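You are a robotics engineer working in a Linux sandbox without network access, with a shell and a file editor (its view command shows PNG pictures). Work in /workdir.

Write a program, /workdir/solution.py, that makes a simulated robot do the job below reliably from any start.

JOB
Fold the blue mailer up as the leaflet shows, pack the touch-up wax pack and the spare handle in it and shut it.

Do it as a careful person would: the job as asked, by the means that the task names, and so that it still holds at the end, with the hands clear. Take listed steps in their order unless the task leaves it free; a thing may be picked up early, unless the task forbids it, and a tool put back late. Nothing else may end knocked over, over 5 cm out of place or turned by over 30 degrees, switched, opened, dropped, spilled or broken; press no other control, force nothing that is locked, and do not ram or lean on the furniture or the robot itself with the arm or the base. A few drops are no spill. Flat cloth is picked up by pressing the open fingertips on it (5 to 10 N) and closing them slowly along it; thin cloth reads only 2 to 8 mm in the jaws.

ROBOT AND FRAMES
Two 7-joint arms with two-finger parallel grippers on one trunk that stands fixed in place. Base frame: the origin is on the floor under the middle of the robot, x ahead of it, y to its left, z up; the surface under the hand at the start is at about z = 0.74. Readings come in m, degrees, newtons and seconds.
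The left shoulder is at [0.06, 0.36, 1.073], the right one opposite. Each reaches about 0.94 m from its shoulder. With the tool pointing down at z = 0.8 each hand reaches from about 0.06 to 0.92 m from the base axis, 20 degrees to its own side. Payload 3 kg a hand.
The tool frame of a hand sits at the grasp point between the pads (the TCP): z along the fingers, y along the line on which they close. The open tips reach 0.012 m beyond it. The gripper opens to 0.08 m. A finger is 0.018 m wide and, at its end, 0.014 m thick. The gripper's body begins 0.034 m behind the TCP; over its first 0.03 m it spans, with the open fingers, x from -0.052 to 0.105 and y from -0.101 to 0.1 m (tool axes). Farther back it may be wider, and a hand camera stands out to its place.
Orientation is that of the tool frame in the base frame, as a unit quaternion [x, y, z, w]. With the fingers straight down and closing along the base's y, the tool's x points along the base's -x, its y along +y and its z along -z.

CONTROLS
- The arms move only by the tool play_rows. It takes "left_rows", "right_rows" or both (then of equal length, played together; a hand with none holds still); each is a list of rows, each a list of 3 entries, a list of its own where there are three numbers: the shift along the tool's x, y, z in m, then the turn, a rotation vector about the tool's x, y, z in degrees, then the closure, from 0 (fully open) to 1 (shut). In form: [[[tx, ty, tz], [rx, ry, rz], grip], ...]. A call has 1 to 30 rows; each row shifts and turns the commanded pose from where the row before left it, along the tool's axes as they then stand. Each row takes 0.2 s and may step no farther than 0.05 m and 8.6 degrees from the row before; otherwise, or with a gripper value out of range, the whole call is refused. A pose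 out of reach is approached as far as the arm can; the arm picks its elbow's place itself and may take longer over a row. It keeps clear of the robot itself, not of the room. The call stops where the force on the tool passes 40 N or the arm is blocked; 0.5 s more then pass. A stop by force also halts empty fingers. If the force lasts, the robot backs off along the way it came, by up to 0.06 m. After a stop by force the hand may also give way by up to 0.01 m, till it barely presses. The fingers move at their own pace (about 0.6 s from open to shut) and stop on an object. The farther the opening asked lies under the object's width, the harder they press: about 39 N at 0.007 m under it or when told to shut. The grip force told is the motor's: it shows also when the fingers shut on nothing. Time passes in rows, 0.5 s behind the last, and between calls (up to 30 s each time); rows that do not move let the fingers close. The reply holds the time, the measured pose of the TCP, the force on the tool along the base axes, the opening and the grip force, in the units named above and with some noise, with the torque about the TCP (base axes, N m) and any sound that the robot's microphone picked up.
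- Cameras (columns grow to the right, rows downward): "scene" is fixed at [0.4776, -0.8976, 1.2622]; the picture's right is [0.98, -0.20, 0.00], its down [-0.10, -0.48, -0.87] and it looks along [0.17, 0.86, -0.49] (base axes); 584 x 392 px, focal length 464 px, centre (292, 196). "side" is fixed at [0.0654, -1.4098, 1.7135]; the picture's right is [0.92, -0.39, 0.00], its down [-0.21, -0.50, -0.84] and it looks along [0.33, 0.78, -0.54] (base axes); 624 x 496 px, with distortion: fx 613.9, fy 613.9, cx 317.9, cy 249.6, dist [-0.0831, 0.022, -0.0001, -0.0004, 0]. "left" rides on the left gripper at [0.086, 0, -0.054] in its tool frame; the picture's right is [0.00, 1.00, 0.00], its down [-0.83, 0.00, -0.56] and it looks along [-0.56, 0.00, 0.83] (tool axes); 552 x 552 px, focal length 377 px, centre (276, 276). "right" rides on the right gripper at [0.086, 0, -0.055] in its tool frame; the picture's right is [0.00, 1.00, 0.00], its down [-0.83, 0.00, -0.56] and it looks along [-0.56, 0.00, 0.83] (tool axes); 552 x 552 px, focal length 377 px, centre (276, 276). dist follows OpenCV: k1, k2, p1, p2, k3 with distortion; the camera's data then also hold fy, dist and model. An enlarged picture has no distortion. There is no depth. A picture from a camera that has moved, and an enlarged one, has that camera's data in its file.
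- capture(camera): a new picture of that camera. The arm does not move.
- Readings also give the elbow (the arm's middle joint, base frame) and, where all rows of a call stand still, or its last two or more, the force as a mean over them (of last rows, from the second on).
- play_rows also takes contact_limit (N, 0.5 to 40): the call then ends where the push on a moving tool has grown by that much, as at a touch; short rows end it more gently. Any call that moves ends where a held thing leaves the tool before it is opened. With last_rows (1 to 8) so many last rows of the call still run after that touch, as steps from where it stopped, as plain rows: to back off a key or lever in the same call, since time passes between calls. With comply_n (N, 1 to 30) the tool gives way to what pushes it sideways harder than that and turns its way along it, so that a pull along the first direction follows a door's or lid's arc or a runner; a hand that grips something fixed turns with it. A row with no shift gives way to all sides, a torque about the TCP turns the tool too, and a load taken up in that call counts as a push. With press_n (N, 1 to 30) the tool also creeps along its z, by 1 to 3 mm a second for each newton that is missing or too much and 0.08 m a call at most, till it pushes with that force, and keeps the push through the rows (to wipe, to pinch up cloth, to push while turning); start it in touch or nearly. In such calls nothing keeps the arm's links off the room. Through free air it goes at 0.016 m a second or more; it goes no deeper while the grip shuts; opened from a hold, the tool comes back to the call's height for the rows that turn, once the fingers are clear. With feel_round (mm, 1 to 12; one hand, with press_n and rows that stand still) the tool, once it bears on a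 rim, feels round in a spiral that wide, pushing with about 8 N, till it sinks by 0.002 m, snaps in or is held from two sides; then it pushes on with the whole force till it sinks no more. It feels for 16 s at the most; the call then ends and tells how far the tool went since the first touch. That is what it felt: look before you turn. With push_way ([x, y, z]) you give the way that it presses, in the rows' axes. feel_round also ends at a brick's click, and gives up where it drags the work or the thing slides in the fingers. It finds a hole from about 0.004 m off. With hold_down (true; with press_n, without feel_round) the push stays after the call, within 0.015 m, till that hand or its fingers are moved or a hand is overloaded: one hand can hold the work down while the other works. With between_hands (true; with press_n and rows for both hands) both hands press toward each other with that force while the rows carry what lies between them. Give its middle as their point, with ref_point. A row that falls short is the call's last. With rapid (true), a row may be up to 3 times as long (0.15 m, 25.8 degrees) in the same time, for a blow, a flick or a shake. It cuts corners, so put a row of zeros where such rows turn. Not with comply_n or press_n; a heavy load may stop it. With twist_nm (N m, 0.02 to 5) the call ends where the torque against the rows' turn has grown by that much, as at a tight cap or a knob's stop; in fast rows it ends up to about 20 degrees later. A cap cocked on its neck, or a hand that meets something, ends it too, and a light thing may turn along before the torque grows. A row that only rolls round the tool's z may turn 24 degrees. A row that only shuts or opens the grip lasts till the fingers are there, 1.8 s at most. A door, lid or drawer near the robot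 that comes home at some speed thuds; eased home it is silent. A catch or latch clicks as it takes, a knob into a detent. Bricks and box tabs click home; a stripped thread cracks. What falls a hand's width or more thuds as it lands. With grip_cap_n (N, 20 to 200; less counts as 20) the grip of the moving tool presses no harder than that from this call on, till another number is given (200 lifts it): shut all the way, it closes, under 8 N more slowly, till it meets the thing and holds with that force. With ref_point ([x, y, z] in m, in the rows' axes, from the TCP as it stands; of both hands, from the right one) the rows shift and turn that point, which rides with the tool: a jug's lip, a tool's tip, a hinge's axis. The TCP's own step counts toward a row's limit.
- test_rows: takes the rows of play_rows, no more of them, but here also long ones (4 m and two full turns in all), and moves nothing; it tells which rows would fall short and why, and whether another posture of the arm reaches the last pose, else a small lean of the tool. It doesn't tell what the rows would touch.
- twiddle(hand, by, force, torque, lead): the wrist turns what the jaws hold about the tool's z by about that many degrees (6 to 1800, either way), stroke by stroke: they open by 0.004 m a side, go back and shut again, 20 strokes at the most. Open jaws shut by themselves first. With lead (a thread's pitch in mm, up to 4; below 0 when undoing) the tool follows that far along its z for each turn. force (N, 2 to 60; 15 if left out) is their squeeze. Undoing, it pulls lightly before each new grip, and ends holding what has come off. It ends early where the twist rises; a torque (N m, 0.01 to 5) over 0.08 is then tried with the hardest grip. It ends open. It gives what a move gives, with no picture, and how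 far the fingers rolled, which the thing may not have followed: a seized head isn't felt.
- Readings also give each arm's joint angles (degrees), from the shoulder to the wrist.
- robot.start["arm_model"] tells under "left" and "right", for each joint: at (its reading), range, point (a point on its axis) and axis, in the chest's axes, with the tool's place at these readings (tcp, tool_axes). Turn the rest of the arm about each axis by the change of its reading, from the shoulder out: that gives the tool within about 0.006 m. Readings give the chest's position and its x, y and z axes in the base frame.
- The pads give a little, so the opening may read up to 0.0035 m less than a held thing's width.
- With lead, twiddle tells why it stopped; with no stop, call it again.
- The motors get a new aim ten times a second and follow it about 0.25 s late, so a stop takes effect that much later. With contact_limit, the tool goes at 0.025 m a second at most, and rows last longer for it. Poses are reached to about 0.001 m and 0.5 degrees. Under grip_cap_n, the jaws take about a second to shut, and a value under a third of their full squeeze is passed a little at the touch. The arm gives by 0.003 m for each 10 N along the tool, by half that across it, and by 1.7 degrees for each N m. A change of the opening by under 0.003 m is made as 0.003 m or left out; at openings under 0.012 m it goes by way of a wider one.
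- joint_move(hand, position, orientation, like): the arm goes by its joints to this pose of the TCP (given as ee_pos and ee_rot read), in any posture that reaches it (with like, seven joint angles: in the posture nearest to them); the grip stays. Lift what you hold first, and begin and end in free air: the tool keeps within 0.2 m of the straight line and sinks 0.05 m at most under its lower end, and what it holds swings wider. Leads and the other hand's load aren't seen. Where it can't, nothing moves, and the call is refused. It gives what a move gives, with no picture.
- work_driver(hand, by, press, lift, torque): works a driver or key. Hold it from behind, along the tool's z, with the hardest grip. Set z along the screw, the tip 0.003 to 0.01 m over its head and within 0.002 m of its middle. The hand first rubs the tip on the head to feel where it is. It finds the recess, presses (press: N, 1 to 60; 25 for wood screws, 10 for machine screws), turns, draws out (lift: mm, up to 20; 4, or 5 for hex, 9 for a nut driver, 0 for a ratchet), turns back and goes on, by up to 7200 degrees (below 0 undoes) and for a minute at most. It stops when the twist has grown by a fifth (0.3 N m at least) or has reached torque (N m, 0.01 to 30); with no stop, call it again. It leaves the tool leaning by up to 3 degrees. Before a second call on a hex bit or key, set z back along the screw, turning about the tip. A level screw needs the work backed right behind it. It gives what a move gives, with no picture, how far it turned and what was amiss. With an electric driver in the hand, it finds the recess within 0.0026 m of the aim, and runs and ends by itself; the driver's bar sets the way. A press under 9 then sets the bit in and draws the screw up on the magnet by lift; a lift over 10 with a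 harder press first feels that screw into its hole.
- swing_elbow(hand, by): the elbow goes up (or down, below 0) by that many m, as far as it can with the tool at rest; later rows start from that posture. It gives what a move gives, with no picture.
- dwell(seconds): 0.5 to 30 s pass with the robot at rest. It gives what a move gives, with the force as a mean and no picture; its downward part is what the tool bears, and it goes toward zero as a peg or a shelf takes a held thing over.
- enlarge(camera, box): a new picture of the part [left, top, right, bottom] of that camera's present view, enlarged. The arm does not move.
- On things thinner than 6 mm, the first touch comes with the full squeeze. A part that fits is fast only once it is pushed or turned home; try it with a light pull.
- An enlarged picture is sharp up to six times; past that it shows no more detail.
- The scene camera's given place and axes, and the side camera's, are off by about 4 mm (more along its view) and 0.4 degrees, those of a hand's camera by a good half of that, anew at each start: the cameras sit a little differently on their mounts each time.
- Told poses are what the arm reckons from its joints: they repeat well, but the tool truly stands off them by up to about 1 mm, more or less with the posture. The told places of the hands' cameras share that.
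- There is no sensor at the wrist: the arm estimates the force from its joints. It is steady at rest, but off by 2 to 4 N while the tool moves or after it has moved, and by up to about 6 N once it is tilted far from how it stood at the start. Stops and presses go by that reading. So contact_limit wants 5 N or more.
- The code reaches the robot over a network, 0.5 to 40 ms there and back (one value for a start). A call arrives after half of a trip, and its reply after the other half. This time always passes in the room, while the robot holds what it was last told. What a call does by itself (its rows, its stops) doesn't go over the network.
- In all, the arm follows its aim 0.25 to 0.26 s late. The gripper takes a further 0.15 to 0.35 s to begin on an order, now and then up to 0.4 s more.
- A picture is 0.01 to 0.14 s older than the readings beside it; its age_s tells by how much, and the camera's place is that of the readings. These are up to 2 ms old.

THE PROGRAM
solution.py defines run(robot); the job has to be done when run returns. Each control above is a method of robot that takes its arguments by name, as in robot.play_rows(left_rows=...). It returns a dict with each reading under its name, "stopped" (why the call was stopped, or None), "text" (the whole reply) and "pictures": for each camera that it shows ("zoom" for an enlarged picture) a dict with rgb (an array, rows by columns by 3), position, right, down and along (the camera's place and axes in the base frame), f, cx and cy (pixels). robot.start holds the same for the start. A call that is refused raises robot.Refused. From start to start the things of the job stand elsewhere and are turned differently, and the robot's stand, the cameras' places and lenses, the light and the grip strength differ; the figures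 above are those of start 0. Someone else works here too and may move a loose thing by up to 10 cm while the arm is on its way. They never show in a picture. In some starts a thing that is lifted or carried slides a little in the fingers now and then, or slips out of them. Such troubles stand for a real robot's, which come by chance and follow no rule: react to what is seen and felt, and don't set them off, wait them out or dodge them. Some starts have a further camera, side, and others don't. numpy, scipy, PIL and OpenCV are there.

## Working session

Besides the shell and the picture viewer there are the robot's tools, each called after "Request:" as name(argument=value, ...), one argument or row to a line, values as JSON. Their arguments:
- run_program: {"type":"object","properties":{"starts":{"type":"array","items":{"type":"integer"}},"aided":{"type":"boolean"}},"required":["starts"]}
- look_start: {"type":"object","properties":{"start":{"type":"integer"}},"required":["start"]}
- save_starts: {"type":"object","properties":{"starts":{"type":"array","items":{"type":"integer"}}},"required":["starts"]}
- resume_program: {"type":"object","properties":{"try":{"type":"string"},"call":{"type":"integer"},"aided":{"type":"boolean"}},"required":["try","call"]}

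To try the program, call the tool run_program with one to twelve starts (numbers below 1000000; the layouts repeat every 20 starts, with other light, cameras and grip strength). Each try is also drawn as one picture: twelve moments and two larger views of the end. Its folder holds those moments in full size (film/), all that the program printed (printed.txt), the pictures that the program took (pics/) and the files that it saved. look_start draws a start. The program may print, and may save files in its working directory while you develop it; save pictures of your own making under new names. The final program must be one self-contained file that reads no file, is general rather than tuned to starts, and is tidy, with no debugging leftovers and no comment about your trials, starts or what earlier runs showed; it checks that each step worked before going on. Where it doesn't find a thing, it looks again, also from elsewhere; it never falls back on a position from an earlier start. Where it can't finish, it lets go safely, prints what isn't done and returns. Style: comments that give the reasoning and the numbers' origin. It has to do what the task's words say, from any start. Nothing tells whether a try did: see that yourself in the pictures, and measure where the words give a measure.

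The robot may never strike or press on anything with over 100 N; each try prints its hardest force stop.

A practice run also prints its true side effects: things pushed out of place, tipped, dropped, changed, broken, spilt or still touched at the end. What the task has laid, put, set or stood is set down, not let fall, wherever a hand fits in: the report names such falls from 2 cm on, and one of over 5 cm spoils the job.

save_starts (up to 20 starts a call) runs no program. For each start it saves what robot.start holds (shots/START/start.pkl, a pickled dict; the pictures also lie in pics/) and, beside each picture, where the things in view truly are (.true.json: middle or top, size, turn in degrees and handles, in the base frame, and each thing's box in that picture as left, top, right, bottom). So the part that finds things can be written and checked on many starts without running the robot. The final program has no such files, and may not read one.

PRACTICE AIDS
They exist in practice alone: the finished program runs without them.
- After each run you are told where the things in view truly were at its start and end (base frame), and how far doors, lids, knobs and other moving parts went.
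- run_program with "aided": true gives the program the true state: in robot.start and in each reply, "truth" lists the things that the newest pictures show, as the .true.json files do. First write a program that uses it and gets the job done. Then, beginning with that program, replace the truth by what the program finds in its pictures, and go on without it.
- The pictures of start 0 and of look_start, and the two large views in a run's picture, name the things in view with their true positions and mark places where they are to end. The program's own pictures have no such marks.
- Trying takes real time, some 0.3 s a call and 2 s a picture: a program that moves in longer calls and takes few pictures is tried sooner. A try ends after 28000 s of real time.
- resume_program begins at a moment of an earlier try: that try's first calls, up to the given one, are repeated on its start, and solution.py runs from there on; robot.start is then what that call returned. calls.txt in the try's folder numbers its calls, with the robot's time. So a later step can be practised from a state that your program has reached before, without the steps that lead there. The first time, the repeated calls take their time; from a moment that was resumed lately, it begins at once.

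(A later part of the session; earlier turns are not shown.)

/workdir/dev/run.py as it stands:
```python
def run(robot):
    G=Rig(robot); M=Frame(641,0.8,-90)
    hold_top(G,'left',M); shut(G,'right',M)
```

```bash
        self.put_down(h, item, down)
        self.places[item.name] = goal

    # ------------------------------------------------------------------------------------------------ moving the mailer

    def station(self, name):
        """The three places of work. 'edge': the blank's long sides run along the table's edge, so that one end of the
        front wall and a corner of the tuck flap overhang it. 'inland': the near side strip is on the table far enough
        to be pressed on. 'square': the front wall faces the robot, and each hand has one side."""
        s = self.near
        if name == 'square':
            return Frame(np.clip(self.edge + 150, 600, 640), 0, -90)
        x, y, yaw = {'edge': (35, 60, 3), 'inland': (182, 100, 10)}[name]
        return Frame(self.edge + x, s * y, 90 + s * (90 - yaw))

    def slide_blank(self, goal):
        """One stretch of the flat blank's way."""
        arms, M = self.arms, self.mailer.frame
        plan = plan_cage(M, goal)
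        if plan is None:
            return self.drag_blank(goal)
        corners, goal = plan
        middle = M.toward(goal, 0.5).yaw
        az = {h: min((0, 90, 180, 270), key=lambda a: abs(wrap(middle + a - SIDE[h] * 120))) for h in SIDE}

        def poses(frame, gap, z):
            return {h: cage_pose(frame, corners[h], az[h], gap, z) for h in SIDE}

        arms.move_together(poses(M, 8, 280))
        arms.move_together(poses(M, 8, 70))
        for h in SIDE:
            arms.settle(h)
        self.confirm(SIDE)
        arms.move_together(poses(M, 8, 20), step=15)
        # The tips glide 0.8 over the table and 0.8 from the card's edges.
        arms.move_together(poses(M, 8, 0.8), step=5, contact_limit=10)
        arms.move_together(poses(M, 0.8, 0.8), step=3)
        count = int(np.ceil(max(abs(wrap(goal.yaw - M.yaw)) / 3, np.linalg.norm(goal.c - M.c) / 10)))
        way = [poses(M.toward(goal, k / count), 0.8, 0.8) for k in range(1, count + 1)]
        arms.play({h: [pose[h] for pose in way] for h in SIDE})
        self.mailer.frame = goal
        arms.move_together(poses(goal, 6, 0.8), step=3)
        arms.move_together(poses(goal, 6, 265))

    def drag_blank(self, goal):
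        """Where no pair of corners is in reach, fingertips pressed lightly on the blank draw it nearer by friction."""
        arms, M = self.arms, self.mailer.frame
        at = M.out((0, 45, 3))
        h = 'left' if at[1] > 0 else 'right'
        R = grasp_axes(h, at, [180])
        if R is None:
            raise Trouble('the blank is out of reach')
        way = (goal.c - M.c) * min(1, 90 / np.linalg.norm(goal.c - M.c))

        def pose_at(z):
            return Pose(touch(at + vec(0, 0, z - 1.5), vec(0, 0, 1), R), R, 0)

        self.travel(h, pose_at(25))
        arms.press(h, pose_at, 7)
        arms.move(h, arms.aim[h]._replace(p=arms.aim[h].p + way), step=5)
        self.mailer.frame = Frame(*(M.c + 0.7 * way)[:2], M.yaw)
        arms.move(h, arms.raised(h, 100))

    def clamp(self, x, lean, upright=True):
        """Hold the box by its front wall at x; upright: stand the wall up at 88 degrees, as the side walls need it."""
        arms, M, angle = self.arms, self.mailer.frame, self.mailer.angles['front']
        h = HAND_AT[np.sign(x)]
        self.travel(h, clamp_pose(M, x, lean, angle, 110, 40))
        self.confirm([h])
        arms.move(h, clamp_pose(M, x, lean, angle, 85))
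        arms.feel(h, clamp_pose(M, x, lean, angle))
        self.holder = h
        arms.grip(h, 0)
        if not 1 < arms.width(h) < 6:
            raise Trouble('the jaws missed the front wall')
        if upright:
            angle = 88
            arms.move(h, clamp_pose(M, x, lean, angle), turn=4)
        self.mailer, self.clamped = self.mailer.bent({'front': angle}), (x, lean, angle)

    def release(self):
        arms, h = self.arms, self.holder
        if self.clamped:
            arms.grip(h, 40)
            arms.move(h, clamp_pose(self.mailer.frame, *self.clamped, 150), step=20)
        elif h:
            arms.move(h, arms.raised(h, 150), step=20)
        self.holder = self.clamped = None

    def hold_wall(self, x, lean):
        """Make sure that the front wall is clamped at x, and measure the box as it is held."""
        if not self.clamped or self.clamped[0] != x:
            self.release()
            self.look({'front': steps(60, 96, 3)})
            self.clamp(x, lean)
        return self.look()

    def bring(self, name):
        """Take the mailer to a station: caged while it is flat, and by the front wall once that stands."""
        goal = self.station(name)
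        for _ in range(6):
            M = self.look()
            if M.gap(goal) < 9:
                return M
            if self.mailer.angles.get('front', 0) < 45:
                self.slide_blank(goal)
                continue
            self.clamp(-35 * self.near, 0, upright=False)
            count = int(np.ceil(max(abs(wrap(goal.yaw - M.yaw)) / 5, np.linalg.norm(goal.c - M.c) / 15)))
            self.arms.play({self.holder: [clamp_pose(M.toward(goal, k / count), *self.clamped, g=0)
                                          for k in range(1, count + 1)]})
            self.mailer.frame = goal
            self.release()
        raise Trouble('the mailer does not get to its place')

    def press_on(self, h, at, R, g, force):
        """Hold the flat card down with the open fingertips; the other hand then measures it as it is held."""
        M = self.mailer.frame

        def pose_at(z):
            return M.pose((*at, 3 + 9 * np.sqrt(max(0, 1 - R[2, 2] ** 2)) + z), R, g)

        self.travel(h, pose_at(25))
        self.holder = h
        self.arms.press(h, pose_at, force)
        if self.look().gap(M) > 8:
            raise Trouble('the mailer has been moved')
        return self.mailer.frame

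    # ------------------------------------------------------------------------------------------------ leaflet, picture 2

    def get_under(self, h, sy, x, outside, under):
        """Beyond the table's edge, dip the fingertips 9 below the top and slide them under the overhanging card."""
        M = self.mailer.frame

        def pose(y, z):
            return M.pose((x, y, z), hand(-90 * sy, 38, 90 * sy), 0, (9, 0, 12))

        if max(pose(y, 0).p[0] for y in (outside, under)) > self.edge - 22:
            raise Trouble('the card does not overhang enough')
        self.travel(h, pose(outside, 25))
        self.arms.feel(h, pose(outside, -9), pose(under, -9))

    def fold_front(self):
        arms, s = self.arms, self.near
        h = HAND_AT[-s]
        self.bring('edge')
        # Pressed behind its middle, the base would tip up about its back crease.
        M = self.press_on(OTHER[h], (-s * 40, -12), hand(-90, 40, 90), 80, 16)
        self.get_under(h, -1, s * 78, -135, -108)

        def pose(a):
            return ramp(M, -1, s * np.interp(a, (25, 70), (78, 25)), a, np.interp(a, (0, 60), (53, 48)),
                        np.interp(a, (0, 25, 110), (38, 50, 58)))

        arms.move(h, *map(pose, steps(-8, 136, 6)))
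        arms.wait(3)
        arms.move(h, *map(pose, steps(130, 58, 8)))
        arms.move(h, arms.raised(h, 120))
        self.release()
        self.fold_done('front', 60, 76)

    def lift_back(self):
        """Start the back wall's crease from the tuck flap's corner, the only part of that end that overhangs.
        It stays some 25 degrees up, enough to get under it again away from the edge."""
        arms, s = self.arms, self.near
        h = HAND_AT[s]
        self.bring('edge')
        M = self.press_on(OTHER[h], (-s * 35, -12), hand(-90, 8, -90), 80, 17)
        self.get_under(h, 1, s * 58, 295, 266)

        def pose(a, radius=None):
            return ramp(M, 1, s * 58, a, radius or np.interp(a, (0, 60), (210, 190)), np.interp(a, (0, 8, 90), (38, 45, 60)))

        arms.move(h, *map(pose, [*steps(0, 10, 2), *steps(12, 64, 4), *steps(56, 16, 8)]), pose(16, 250))
        arms.move(h, arms.raised(h, 200))
        self.release()
        self.mailer = self.mailer.bent({'lid': 5})
        self.fold_done('back', 12, 27)

    def fold_back(self):
        """The lid swings right over the base here, so the holder presses on the near side strip instead."""
        arms, s = self.arms, self.near
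        h = HAND_AT[s]
        self.bring('inland')
        M = self.press_on(OTHER[h], (s * 166, 0), hand(outward(s)), 66, 20)
        start = min(16, self.mailer.angles['back'] - 8)

        def long(a, radius=None):
            return ramp(M, 1, -s * 5, a, radius or np.interp(a, (20, 60), (203, 190)), np.interp(a, (8, 90), (45, 60)))

        def short(a):
            return ramp(M, 1, -s * 15, a, np.interp(a, (100, 150), (54, 51)), np.interp(a, (95, 150), (62, 38)))

        self.travel(h, long(start, 250))
        arms.move(h, long(start), step=20)
        arms.move(h, *map(long, steps(start, 88, 4)))
        arms.move(h, short(88), step=20)
        arms.move(h, *map(short, steps(94, 130, 6)))
        # From here on the ears meet the side strips and the blank creeps forward: 160 asked makes about 148.
        arms.move(h, *map(short, (140, 148, 154, 160)), step=1.5)
        arms.wait(4)
        arms.move(h, *map(short, steps(154, 99, 5)), ramp(M, 1, -s * 15, 80, 50, 70),
                  M.pose((-s * 15, 110, 55), hand(-90, 70, 90)), M.pose((-s * 15, 190, 150), hand(-90, 50, 90)))
        self.release()
        self.mailer = self.mailer.bent({('back ear', 1): -10, ('back ear', -1): -10})
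        self.fold_done('back', 76, 86)

    # ------------------------------------------------------------------------------------------------ leaflet, picture 3

    def fold_front_ear(self, s):
        arms, h = self.arms, HAND_AT[s]
        M = self.hold_wall(-s * 62, 25)

        def pose(a, z=41):
            return front_ear_pose(M, s, 88, a, z)

        self.travel(h, pose(-20, 80))
        arms.feel(h, pose(-20))
        arms.move(h, *map(pose, steps(-10, 156, 10)))
        arms.wait(3)
        arms.move(h, *map(pose, steps(140, 60, 20)), pose(60, 110))
        self.fold_done(('front ear', s), 68, 84)

    def fold_back_ear(self, s):
        arms, h = self.arms, HAND_AT[s]
        M, out = self.hold_wall(-s * 62, 25), outward(s)
        R = hand(out + 180, 62, out)

        def pose(a):
            return back_ear_pose(M, s, self.mailer.angles['back'], a)

        self.travel(h, M.pose((s * 190, 30, 90), R, 78))
        arms.move(h, M.pose((s * 190, 45, 55), R), pose(-42), step=15)
        arms.move(h, *map(pose, [*steps(-35, 70, 7), *steps(75, 115, 5), *steps(120, 156, 9)]))
        arms.wait(3)
        arms.move(h, *[pose(a)._replace(g=0) for a in (140, 125, 110)], M.pose((s * 170, 25, 60), R),
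                  M.pose((s * 230, 0, 160), hand(out + 180, 30, out)))
        self.fold_done(('back ear', s), 68, 84)

    # ------------------------------------------------------------------------------------------------ pictures 4 and 5

    def raise_side(self, s):
        """The holder lifts the box by 22 mm, the other hand gets under the side strip and creases the outer wall."""
        arms, h = self.arms, HAND_AT[s]
        M, out = self.hold_wall(-s * 62, 25), outward(s)
        held = arms.aim[self.holder]

        def pose(x, z):
            return M.pose((s * x, -20, z), hand(out + 180, 38, out), 0, (-9, 0, 12))

        self.travel(h, pose(255, 25))
        arms.feel(h, pose(255, 2))
        arms.move(self.holder, held._replace(p=held.p + vec(0, 0, 22)), step=8)
        arms.move(h, pose(210, 2), step=8)
        arms.move(self.holder, held, step=8)
        arms.move(h, *[side_ramp(M, s, a, np.interp(a, (10, 60), (50, 44)), np.interp(a, (5, 60), (38, 58)))
                       for a in steps(8, 76, 4)])
        arms.wait(2)
        arms.move(h, *[side_ramp(M, s, a, 44, 55) for a in steps(70, 30, 8)], side_ramp(M, s, 26, 85, 50))
        self.fold_done(('outer', s), 22, 40)

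    def nudge_back(self, s):
        """Under 84 degrees the back wall lifts its ear's corner into the way of the side wall's top.
        A push on the wing, by the open hand's rear finger, leaves it at the upper end of its play."""
        arms, h, M = self.arms, HAND_AT[s], self.mailer.frame

        def pose(x, y):
            return M.pose((s * x, y, 122), hand(outward(s) + 180, 60, outward(s)), 78)

        self.travel(h, pose(230, 20))
        arms.move(h, pose(160, 56), pose(120, 56))
        arms.move(h, pose(120, 4), step=10)
        arms.move(h, pose(120, 45), step=5)
        arms.move(h, pose(170, 45), pose(230, 0))

    def roll_side(self, s):
        arms, h = self.arms, HAND_AT[s]
        M = self.hold_wall(-s * 62, 25)
        if ('inner', -s) not in self.mailer.angles:
            self.nudge_back(s)
        self.travel(h, side_roll(M, s, 28, 0, 85, 40, 0))
        arms.move(h, *roll_path(M, s))
        arms.move(h, *[pinch_pose(M, s, *pose) for pose in
                       ((28, -12, 31.5), (24, -12, 31.3), (20, -12, 31), (16, -11, 30.5), (13, -5, 28))], step=1)
        arms.move(h, pinch_pose(M, s, 13, 0, 25), step=1.5)
        clicks = arms.clicks
        arms.grip(h, 0)
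        # Pinched together and drawn down, the two tabs click into their slots at a little over 20 N.
        for z in steps(22, 5, 1.5):
            arms.move(h, pinch_pose(M, s, 0, 0, z), step=1.5)
            if arms.lift(h) > (26 if arms.clicks >= clicks + 2 else 35):
                break
        arms.move(h, pinch_pose(M, s, 0, 0, 24), step=4)
        arms.grip(h, 30)
        arms.move(h, arms.raised(h, 150))
        self.mailer = self.mailer.bent({('outer', s): 89.5, ('top', s): 81, ('inner', s): 98, 'back': 88,
                                        ('front ear', s): 89, ('back ear', s): 89})
        if arms.clicks < clicks + 2:
            raise Trouble('the tabs did not click')
        self.look()

    # ------------------------------------------------------------------------------------------------ leaflet, picture 6

    def fold_wing(self, s, x, lean):
        """x and lean are the holder's."""
        arms, h = self.arms, HAND_AT[s]
        M, out = self.hold_wall(x, lean), outward(s)
        R = hand(out + 180, 68, out)

        def pose(a):
            return wing_pose(M, s, self.mailer.angles['back'], self.mailer.angles['lid'], a)

        self.travel(h, M.pose((s * 190, 95, 100), R, 0))
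        arms.move(h, pose(-25), step=15)
        arms.move(h, *map(pose, steps(-15, 145, 8)))
        arms.move(h, *map(pose, (152, 158, 164)), step=2)
        arms.wait(3)
        arms.move(h, *map(pose, steps(155, 75, 10)), M.pose((s * 170, 10, 110), R),
                  M.pose((s * 230, 0, 170), hand(out + 180, 30, out)))
        self.fold_done(('wing', s), 84, 91)

    def fold_tuck(self):
        """Keep the tuck flap upright while the lid swings back: that creases the flap, and the lid stays some
        60 degrees open, which a hand needs to get down to the box."""
        arms, h = self.arms, 'right'
        M = self.hold_wall(-22, 12)
        start = self.mailer.angles['lid']

        def pose(lid, height=42, g=None):
            return tuck_pose(M, 1, self.mailer.angles['back'], lid, height, g)

        self.travel(h, pose(start, 90, 50))
        arms.feel(h, pose(start))
        arms.grip(h, 0)
        if not 1 < arms.width(h) < 6:
            raise Trouble('the jaws missed the tuck flap')
        arms.move(h, *map(pose, steps(start, -108, 4)))
        arms.wait(3)
        arms.move(h, *map(pose, steps(-104, -60, 4)))
        arms.grip(h, 40)
        arms.move(h, pose(-60, 110))
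        self.mailer = self.mailer.bent({'lid': -61, 'tuck': 60})
        self.release()
        self.look({'lid': steps(-90, 12, 3), 'tuck': steps(0, 99, 3)})
        if self.mailer.angles['lid'] > -45 or self.mailer.angles['tuck'] < 40:
            raise Trouble('the lid has sprung back')

    # ------------------------------------------------------------------------------------------------ packing

    def pack(self, item, y, z):
        """Lay an item lengthwise in the box, the jaws at y. The hand's body, 46 above the fingertips, comes to rest
        between the front wall and the lid; leaning 8 degrees to the front it gets the fingertips down to z."""
        arms = self.arms
        self.look()
        h, _ = self.pick(item, item is HANDLE)
        M, s = self.mailer.frame, -SIDE[h]

        def pose(x, height):
            return M.pose((x, y, height), hand(outward(s), 8, -90))

        self.carry_item(h, item, arms.raised(h, 45), pose(s * 280, 40), pose(s * 200, 135), step=20)
        self.holder = h
        M = self.look()
        self.holder = None
        self.carry_item(h, item, pose(0, 135), pose(0, 85), step=20)
        arms.settle(h)
        self.put_down(h, item, pose(0, z))

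    # ------------------------------------------------------------------------------------------------ leaflet, picture 7

    def hold_side(self, s):
        h, M = HAND_AT[s], self.mailer.frame
        self.travel(h, wall_top_pose(M, s, 90))
        self.confirm([h])
        self.holder = h
        self.arms.press(h, lambda z: wall_top_pose(M, s, 64 + z), 17)
        return self.look()

    def shut(self):
        arms, h, s = self.arms, 'right', 1
        self.look()
        M = self.hold_side(-s)
        start = self.mailer.angles['lid']
        if start < 0:
            self.travel(h, M.pose((s * 140, *on_lid(start - 16, 10, 15)), hand(outward(s) + 180, 62, outward(s)), 0))
            arms.move(h, lid_push_pose(M, s, start - 8, 10), step=15)
            arms.move(h, *[lid_push_pose(M, s, a) for a in steps(start - 2, 66, 6)])
            arms.wait(2)
            arms.move(h, *[lid_push_pose(M, s, a) for a in steps(60, -4, 8)],
                      M.pose((s * 170, 90, 190), hand(outward(s) + 180, 62, outward(s))))
            self.mailer = self.mailer.bent({'lid': 17})
            M = self.look({'lid': steps(-21, 60, 3)})
            start = self.mailer.angles['lid']

        def open_hand(a):
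            return astride_pose(M, s, on_lid(a, np.interp(a, (0, 30), (18, 22)), 2), np.interp(a, (-30, 20), (0, -20)), 80)

        def pressing(a):
            return astride_pose(M, s, on_lid(a, np.interp(a, (72, 90), (35, 28))), np.interp(a, (72, 84), (16, 0)), 46)

        self.travel(h, open_hand(min(start - 8, 40)))
        arms.move(h, *map(open_hand, steps(min(start - 8, 40), 45, 5)))
        arms.move(h, vee_pose(M, s, 45, 50, 26, 40), step=4)
        # At 115 degrees the flap's end is 95 from the lid's crease and passes inside the front wall, which is 106 from it.
        arms.move(h, *[vee_pose(M, s, 45, t, 26, np.interp(t, (50, 115), (40, 36))) for t in steps(55, 115, 5)])
        arms.move(h, *[vee_pose(M, s, a, np.interp(a, (62, 72), (115, 108)), np.interp(a, (45, 72), (26, 35)),
                                np.interp(a, (45, 72), (36, 22))) for a in steps(48, 72, 3)])
        arms.move(h, *map(pressing, steps(74, 93, 2)))
        arms.wait(2)
        arms.move(h, arms.raised(h, 110), step=4)
        self.release()
        self.mailer = self.mailer.bent({'tuck': 89})
        self.fold_done('lid', 86, 90)

    def plan(self):
        """The steps in their order, as (what, step, arguments...)."""
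        yield 'finding the blank', self.survey
        for item in (WAX, HANDLE):
            yield f'setting the {item.name} aside', self.park, item
        yield 'folding the front wall', self.fold_front
        yield 'starting the back wall', self.lift_back
        yield 'folding the back wall', self.fold_back
        yield 'turning the box to the robot', self.bring, 'square'
        for s in (-1, 1):
            yield f'folding the {HAND_AT[s]} front ear', self.fold_front_ear, s
            yield f'folding the {HAND_AT[s]} back ear', self.fold_back_ear, s
        for s in (1, -1):
            yield f'raising the {HAND_AT[s]} side wall', self.raise_side, s
            yield f'rolling the {HAND_AT[s]} side wall in', self.roll_side, s
        yield 'folding the left wing', self.fold_wing, -1, 62, 25
        yield 'folding the right wing', self.fold_wing, 1, -22, 12
        yield 'folding the tuck flap', self.fold_tuck
        yield 'packing the wax pack', self.pack, WAX, 10, 28
        yield 'packing the handle', self.pack, HANDLE, -15, 25
        yield 'shutting the lid', self.shut


EOF
cat > src/8_run.py <<'EOF'
def run(robot):
    job = Job(robot)
    plan = list(job.plan())
    for done, step in enumerate(plan):
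        try:
            job.attempt(*step)
        except (Trouble, robot.Refused):
            print('Not done: ' + ', '.join(what for what, *_ in plan[done:]))
            return
    print('The mailer is folded, packed and shut.')
EOF
cat > /tmp/t3.py <<'EOF'
import sys; sys.path.insert(0,'/workdir')
from off import *
EDGES={0:440,1:440,2:490,3:440,4:440,5:440,6:440,7:440,8:540,9:490,10:490,11:490,12:440,13:440,14:490,15:490,16:490,17:440,18:490,19:490}
for i in range(20):
    m=things(i)['blue mailer']; M=Frame(m['centre'][0]*1000,m['centre'][1]*1000,m['yaw'])
    j=Job.__new__(Job); j.edge=EDGES[i]; j.near=-1 if abs(M.yaw)<90 else 1; g=j.station('edge'); o=[]
    for k in range(5):
        if M.gap(g)<3: break
        p=plan_cage(M,g)
        if p is None: o.append('DRAG'); w=(g.c-M.c); M=Frame(*(M.c+w/np.linalg.norm(w)*60)[:2],M.yaw)
        else: M=p[1]; o.append('(%d %d %d)'%(*M.c[:2],M.yaw))
    print(i,m['yaw'],*o)
EOF
python3 /tmp/t3.py
```

```text
0 -142.0 (475 60 177)
1 -172.0 (475 60 177)
2 -56.0 (525 -60 3)
3 132.0 (475 60 177)
4 -85.0 (509 -53 -19) (475 -60 3)
5 -66.0 (533 -103 -31) (475 -60 3)
6 -140.0 (475 60 177)
7 139.0 (475 60 177)
8 136.0 (575 60 177)
9 26.0 (525 -60 3)
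10 117.0 (525 60 177)
11 30.0 (525 -60 3)
12 -67.0 (475 -60 3)
13 -167.0 (475 60 177)
14 -142.0 (525 60 177)
15 135.0 (525 60 177)
16 -112.0 (585 -45 -147) (525 60 177)
17 -79.0 (496 -73 -17) (475 -60 3)
18 -107.0 (525 60 177)
19 5.0 (525 -60 3)
```

```bash
cd /workdir && ls && cat build.sh && wc -l src/*.py
```

```text
__pycache__
build.sh
dev
geo.py
kin.py
off.py
pics
runs
scan.py
shots
show.sh
solution.py
src
start0
tools.py
view
#!/bin/bash
cd /workdir; cat dev/lib.py dev/model.py dev/steps.py dev/run.py > solution.py; python3 -m py_compile solution.py
  113 src/1_base.py
  138 src/2_arms.py
  105 src/3_model.py
  182 src/4_vision.py
  145 src/5_table.py
  206 src/6_poses.py
  670 src/7_job.py
   10 src/8_run.py
 1569 total
```

```bash
cd /workdir && cat src/1_base.py src/2_arms.py
```

```text
"""Fold the blue mailer up, pack the wax pack and the spare handle in it and shut it.

Lengths are in mm, angles in degrees and forces in N; metres appear only in the calls to the robot.

Three facts about the card shape the whole plan:
- A flat panel can't be picked off the table, so a finger gets under it where it overhangs the table's near edge,
  or where the other hand has lifted the box.
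- A crease springs back to about 0.6 of the angle it was taken to, so every fold is overbent and held a moment.
- The box weighs far less than it takes to bend a crease, so one hand always holds it while the other folds.
Before each step the hand cameras measure the box against a model of its panels; after it they check the result.
"""
from collections import namedtuple

import cv2
import numpy as np
from scipy.optimize import minimize
from scipy.spatial.transform import Rotation

# ---------------------------------------------------------------------------------------------------- geometry

TABLE = 740.0                                   # height of the work surface
SIDE = {'left': 1, 'right': -1}                 # sign of y on each arm's side of the robot
OTHER = {'left': 'right', 'right': 'left'}
TIP = (0, 0, 12)                                # middle of the fingertips in the tool frame; a tip is 18 x 14

Pose = namedtuple('Pose', 'p R g')              # TCP, tool axes, jaw opening (None keeps it)


class Trouble(Exception):
    """A step did not go as planned."""


def vec(*a):
    return np.array(a, float)


def sin(a):
    return np.sin(np.radians(a))


def cos(a):
    return np.cos(np.radians(a))


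def bearing(d):
    return np.degrees(np.arctan2(d[1], d[0]))


def wrap(a):
    return (a + 180) % 360 - 180


def rx(a):
    return np.array([[1, 0, 0], [0, cos(a), -sin(a)], [0, sin(a), cos(a)]])


def ry(a):
    return np.array([[cos(a), 0, sin(a)], [0, 1, 0], [-sin(a), 0, cos(a)]])


def rz(a):
    return np.array([[cos(a), -sin(a), 0], [sin(a), cos(a), 0], [0, 0, 1]])


def steps(first, last, size):
    """Evenly spaced values from first to last, at most size apart."""
    return np.linspace(first, last, int(np.ceil(abs(last - first) / size)) + 1)


def hand(az, lean=0, to=0):
    """Tool axes with the fingers down and the camera on the side az, the wrist then leaning toward the bearing to."""
    return rz(to) @ ry(lean) @ rz(az + 180 - to) @ np.diag([-1.0, 1, -1])


def attitude(h, R):
    """Tool axes as (az, lean toward x, lean toward y). The last joint's stops lie where the camera points across the
    robot, so az is unwrapped there: a straight line between two attitudes then never runs into them."""
    lean, to = np.degrees(np.arccos(np.clip(-R[2, 2], -1, 1))), bearing(-R[:, 2])
    az = SIDE[h] * bearing(rz(to) @ ry(-lean) @ rz(-to) @ R[:, 0])
    return vec(SIDE[h] * ((az + 75) % 360 - 75), lean * cos(to), lean * sin(to))


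def shoulder(h):
    return vec(60, 360 * SIDE[h])


def reach(h, p):
    """Level distance from the shoulder. An upright hand at table height gets to about 790."""
    return np.hypot(*(p[:2] - shoulder(h)))


class Frame:
    """A place and a turn on the table."""

    def __init__(self, x, y, yaw):
        self.c, self.yaw, self.R = vec(x, y, TABLE), wrap(yaw), rz(yaw)

    def out(self, points):
        return self.c + np.asarray(points, float) @ self.R.T

    def pose(self, at, R, g=None, point=TIP):
        """The pose that puts a point of the tool at `at` with the axes R, both given in this frame."""
        R = self.R @ R
        return Pose(self.out(at) - R @ vec(*point), R, g)

    def toward(self, goal, part):
        return Frame(*(self.c + (goal.c - self.c) * part)[:2], self.yaw + wrap(goal.yaw - self.yaw) * part)

    def gap(self, other):
        """How far apart two frames are, a turn counted by what it does 100 mm out."""
        return np.linalg.norm(other.c - self.c) + 100 * abs(np.radians(wrap(other.yaw - self.yaw)))


# ---------------------------------------------------------------------------------------------------- the arms

class Arms:
    """Plays lists of absolute poses as the robot's relative rows."""

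    def __init__(self, robot):
        self.robot, self.reading = robot, robot.start
        self.aim = {h: self.measured(h) for h in SIDE}
        self.clicks = 0                 # clicks heard so far
        self.carrying = None            # the hand that has one of the two items in its jaws

    def note(self, reply):
        self.reading = {**self.reading, **reply}
        self.clicks += sum(line.count('click') for line in reply['text'].split('\n') if line.startswith('heard'))
        return reply

    def measured(self, h):
        r = self.reading
        return Pose(1000 * vec(*r[h + '_ee_pos']), Rotation.from_quat(r[h + '_ee_rot']).as_matrix(), self.width(h))

    def width(self, h):
        return float(np.clip(1000 * self.reading[h + '_width'], 0, 80))

    def lift(self, h):
        """The upward force on the tool."""
        return self.reading[h + '_wrist_force'][2]

    def error(self, h, pose):
        """How far the tool is from a pose, in mm and degrees."""
        now = self.measured(h)
        return np.linalg.norm(now.p - pose.p), np.degrees(Rotation.from_matrix(now.R.T @ pose.R).magnitude())

    def resync(self, h):
        self.aim[h] = self.measured(h)._replace(g=self.aim[h].g)

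    def rows(self, h, path):
        rows = []
        for pose in path:
            last = self.aim[h]
            turn = np.degrees(Rotation.from_matrix(last.R.T @ pose.R).as_rotvec())
            rows.append([(last.R.T @ (pose.p - last.p) / 1000).tolist(), turn.tolist(), float(1 - pose.g / 80)])
            self.aim[h] = pose
        return rows

    def play(self, paths, **options):
        """One pose a row; the hands' paths are equally long. Raises Trouble where a hand is stopped or falls short."""
        for i in range(0, len(next(iter(paths.values()))), 30):
            part = {h: path[i:i + 30] for h, path in paths.items()}
            reply = self.note(self.robot.play_rows(**{h + '_rows': self.rows(h, part[h]) for h in part}, **options))
            if reply['stopped']:
                for h in part:
                    self.resync(h)
                if 'left the tool' not in reply['stopped'] or self.carrying in part:
                    raise Trouble(reply['stopped'])
                # Card that moves between the jaws is told as a loss too; that is no reason to give up the fold.
                for h in part:
                    k = i + int(np.argmin([sum(self.error(h, pose)) for pose in part[h]]))
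                    self.move(h, *paths[h][k:], step=3, **options)
                return
            for h in part:
                distance, angle = self.error(h, self.aim[h])
                if distance > 12 + 0.4 * np.linalg.norm(reply[h + '_wrist_force']) or angle > 6:
                    self.resync(h)
                    raise Trouble(f'the {h} hand fell short of its aim')

    def line(self, h, poses, step, turn, count=None):
        path, last = [], self.aim[h]
        for pose in poses:
            g = last.g if pose.g is None else float(np.clip(pose.g, 0, 80))
            a, b = attitude(h, last.R), attitude(h, pose.R)
            swing = abs(b[0] - a[0]) + np.hypot(*(b - a)[1:])
            n = count or max(1, int(np.ceil(max(np.linalg.norm(pose.p - last.p) / step, swing / turn) - 1e-6)))
            for part in np.arange(1, n + 1) / n:
                az, *lean = a + (b - a) * part
                path.append(Pose(last.p + (pose.p - last.p) * part, hand(az, np.hypot(*lean), bearing(lean)), g))
            last = path[-1]
        return path

    def move(self, h, *poses, step=40, turn=8, **options):
        """Through the poses in straight lines, at most step mm and turn degrees in a row of 0.2 s."""
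        self.play({h: self.line(h, poses, step, turn)}, **options)

    def move_together(self, poses, step=40, **options):
        count = max(len(self.line(h, [pose], step, 8)) for h, pose in poses.items())
        self.play({h: self.line(h, [pose], step, 8, count) for h, pose in poses.items()}, **options)

    def feel(self, h, *poses):
        """A slow move that should meet nothing. 10 N is well over the force reading's drift of 2 to 4 N."""
        self.move(h, *poses, step=5, contact_limit=10)

    def settle(self, h):
        """In free air the tool stands on the robot's own aim, so whatever the sum of the rows has drifted is taken out."""
        aim = self.aim[h]
        distance, angle = self.error(h, aim)
        if distance > 1 or angle > 0.7:
            self.resync(h)
            self.move(h, aim)

    def approach(self, h, *poses):
        self.move(h, *poses)
        self.settle(h)

    def press(self, h, pose_at, force):
        """Bear down till the force is reached; pose_at(z) is the pose z above first touch. The arm gives 1 mm for 3 N."""
        self.feel(h, pose_at(2))
        idle = self.lift(h)
        for depth in np.arange(2.5, 11, 1.5):
            self.move(h, pose_at(-depth), step=3)
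            if self.lift(h) - idle > force - 2:
                return
        raise Trouble('nothing was felt under the fingers')

    def grip(self, h, g):
        self.move(h, self.aim[h]._replace(g=g))

    def raised(self, h, height):
        """The hand's aim, taken up till the TCP is at least that high over the table."""
        p, R, g = self.aim[h]
        return Pose(vec(p[0], p[1], max(p[2], TABLE + height)), R, g)

    def wait(self, seconds):
        self.note(self.robot.dwell(seconds=seconds))

    def unwind(self, h):
        """Moves near the wrist's straight position leave the elbow swung aside; put it back up. Free air only."""
        if abs(self.reading[h + '_joint angles'][2]) < 25:
            return
        p, R, _ = self.aim[h]
        swivel = SIDE[h] * bearing(p[:2] - shoulder(h))
        like = [swivel, 8, 0, 120, 0, 50, SIDE[h] * attitude(h, R)[0] - swivel - 181]
        try:
            self.note(self.robot.joint_move(hand=h, position=(p / 1000).tolist(), like=[float(q) for q in like],
                                            orientation=Rotation.from_matrix(R).as_quat().tolist()))
        except self.robot.Refused:
            return
        self.resync(h)
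```

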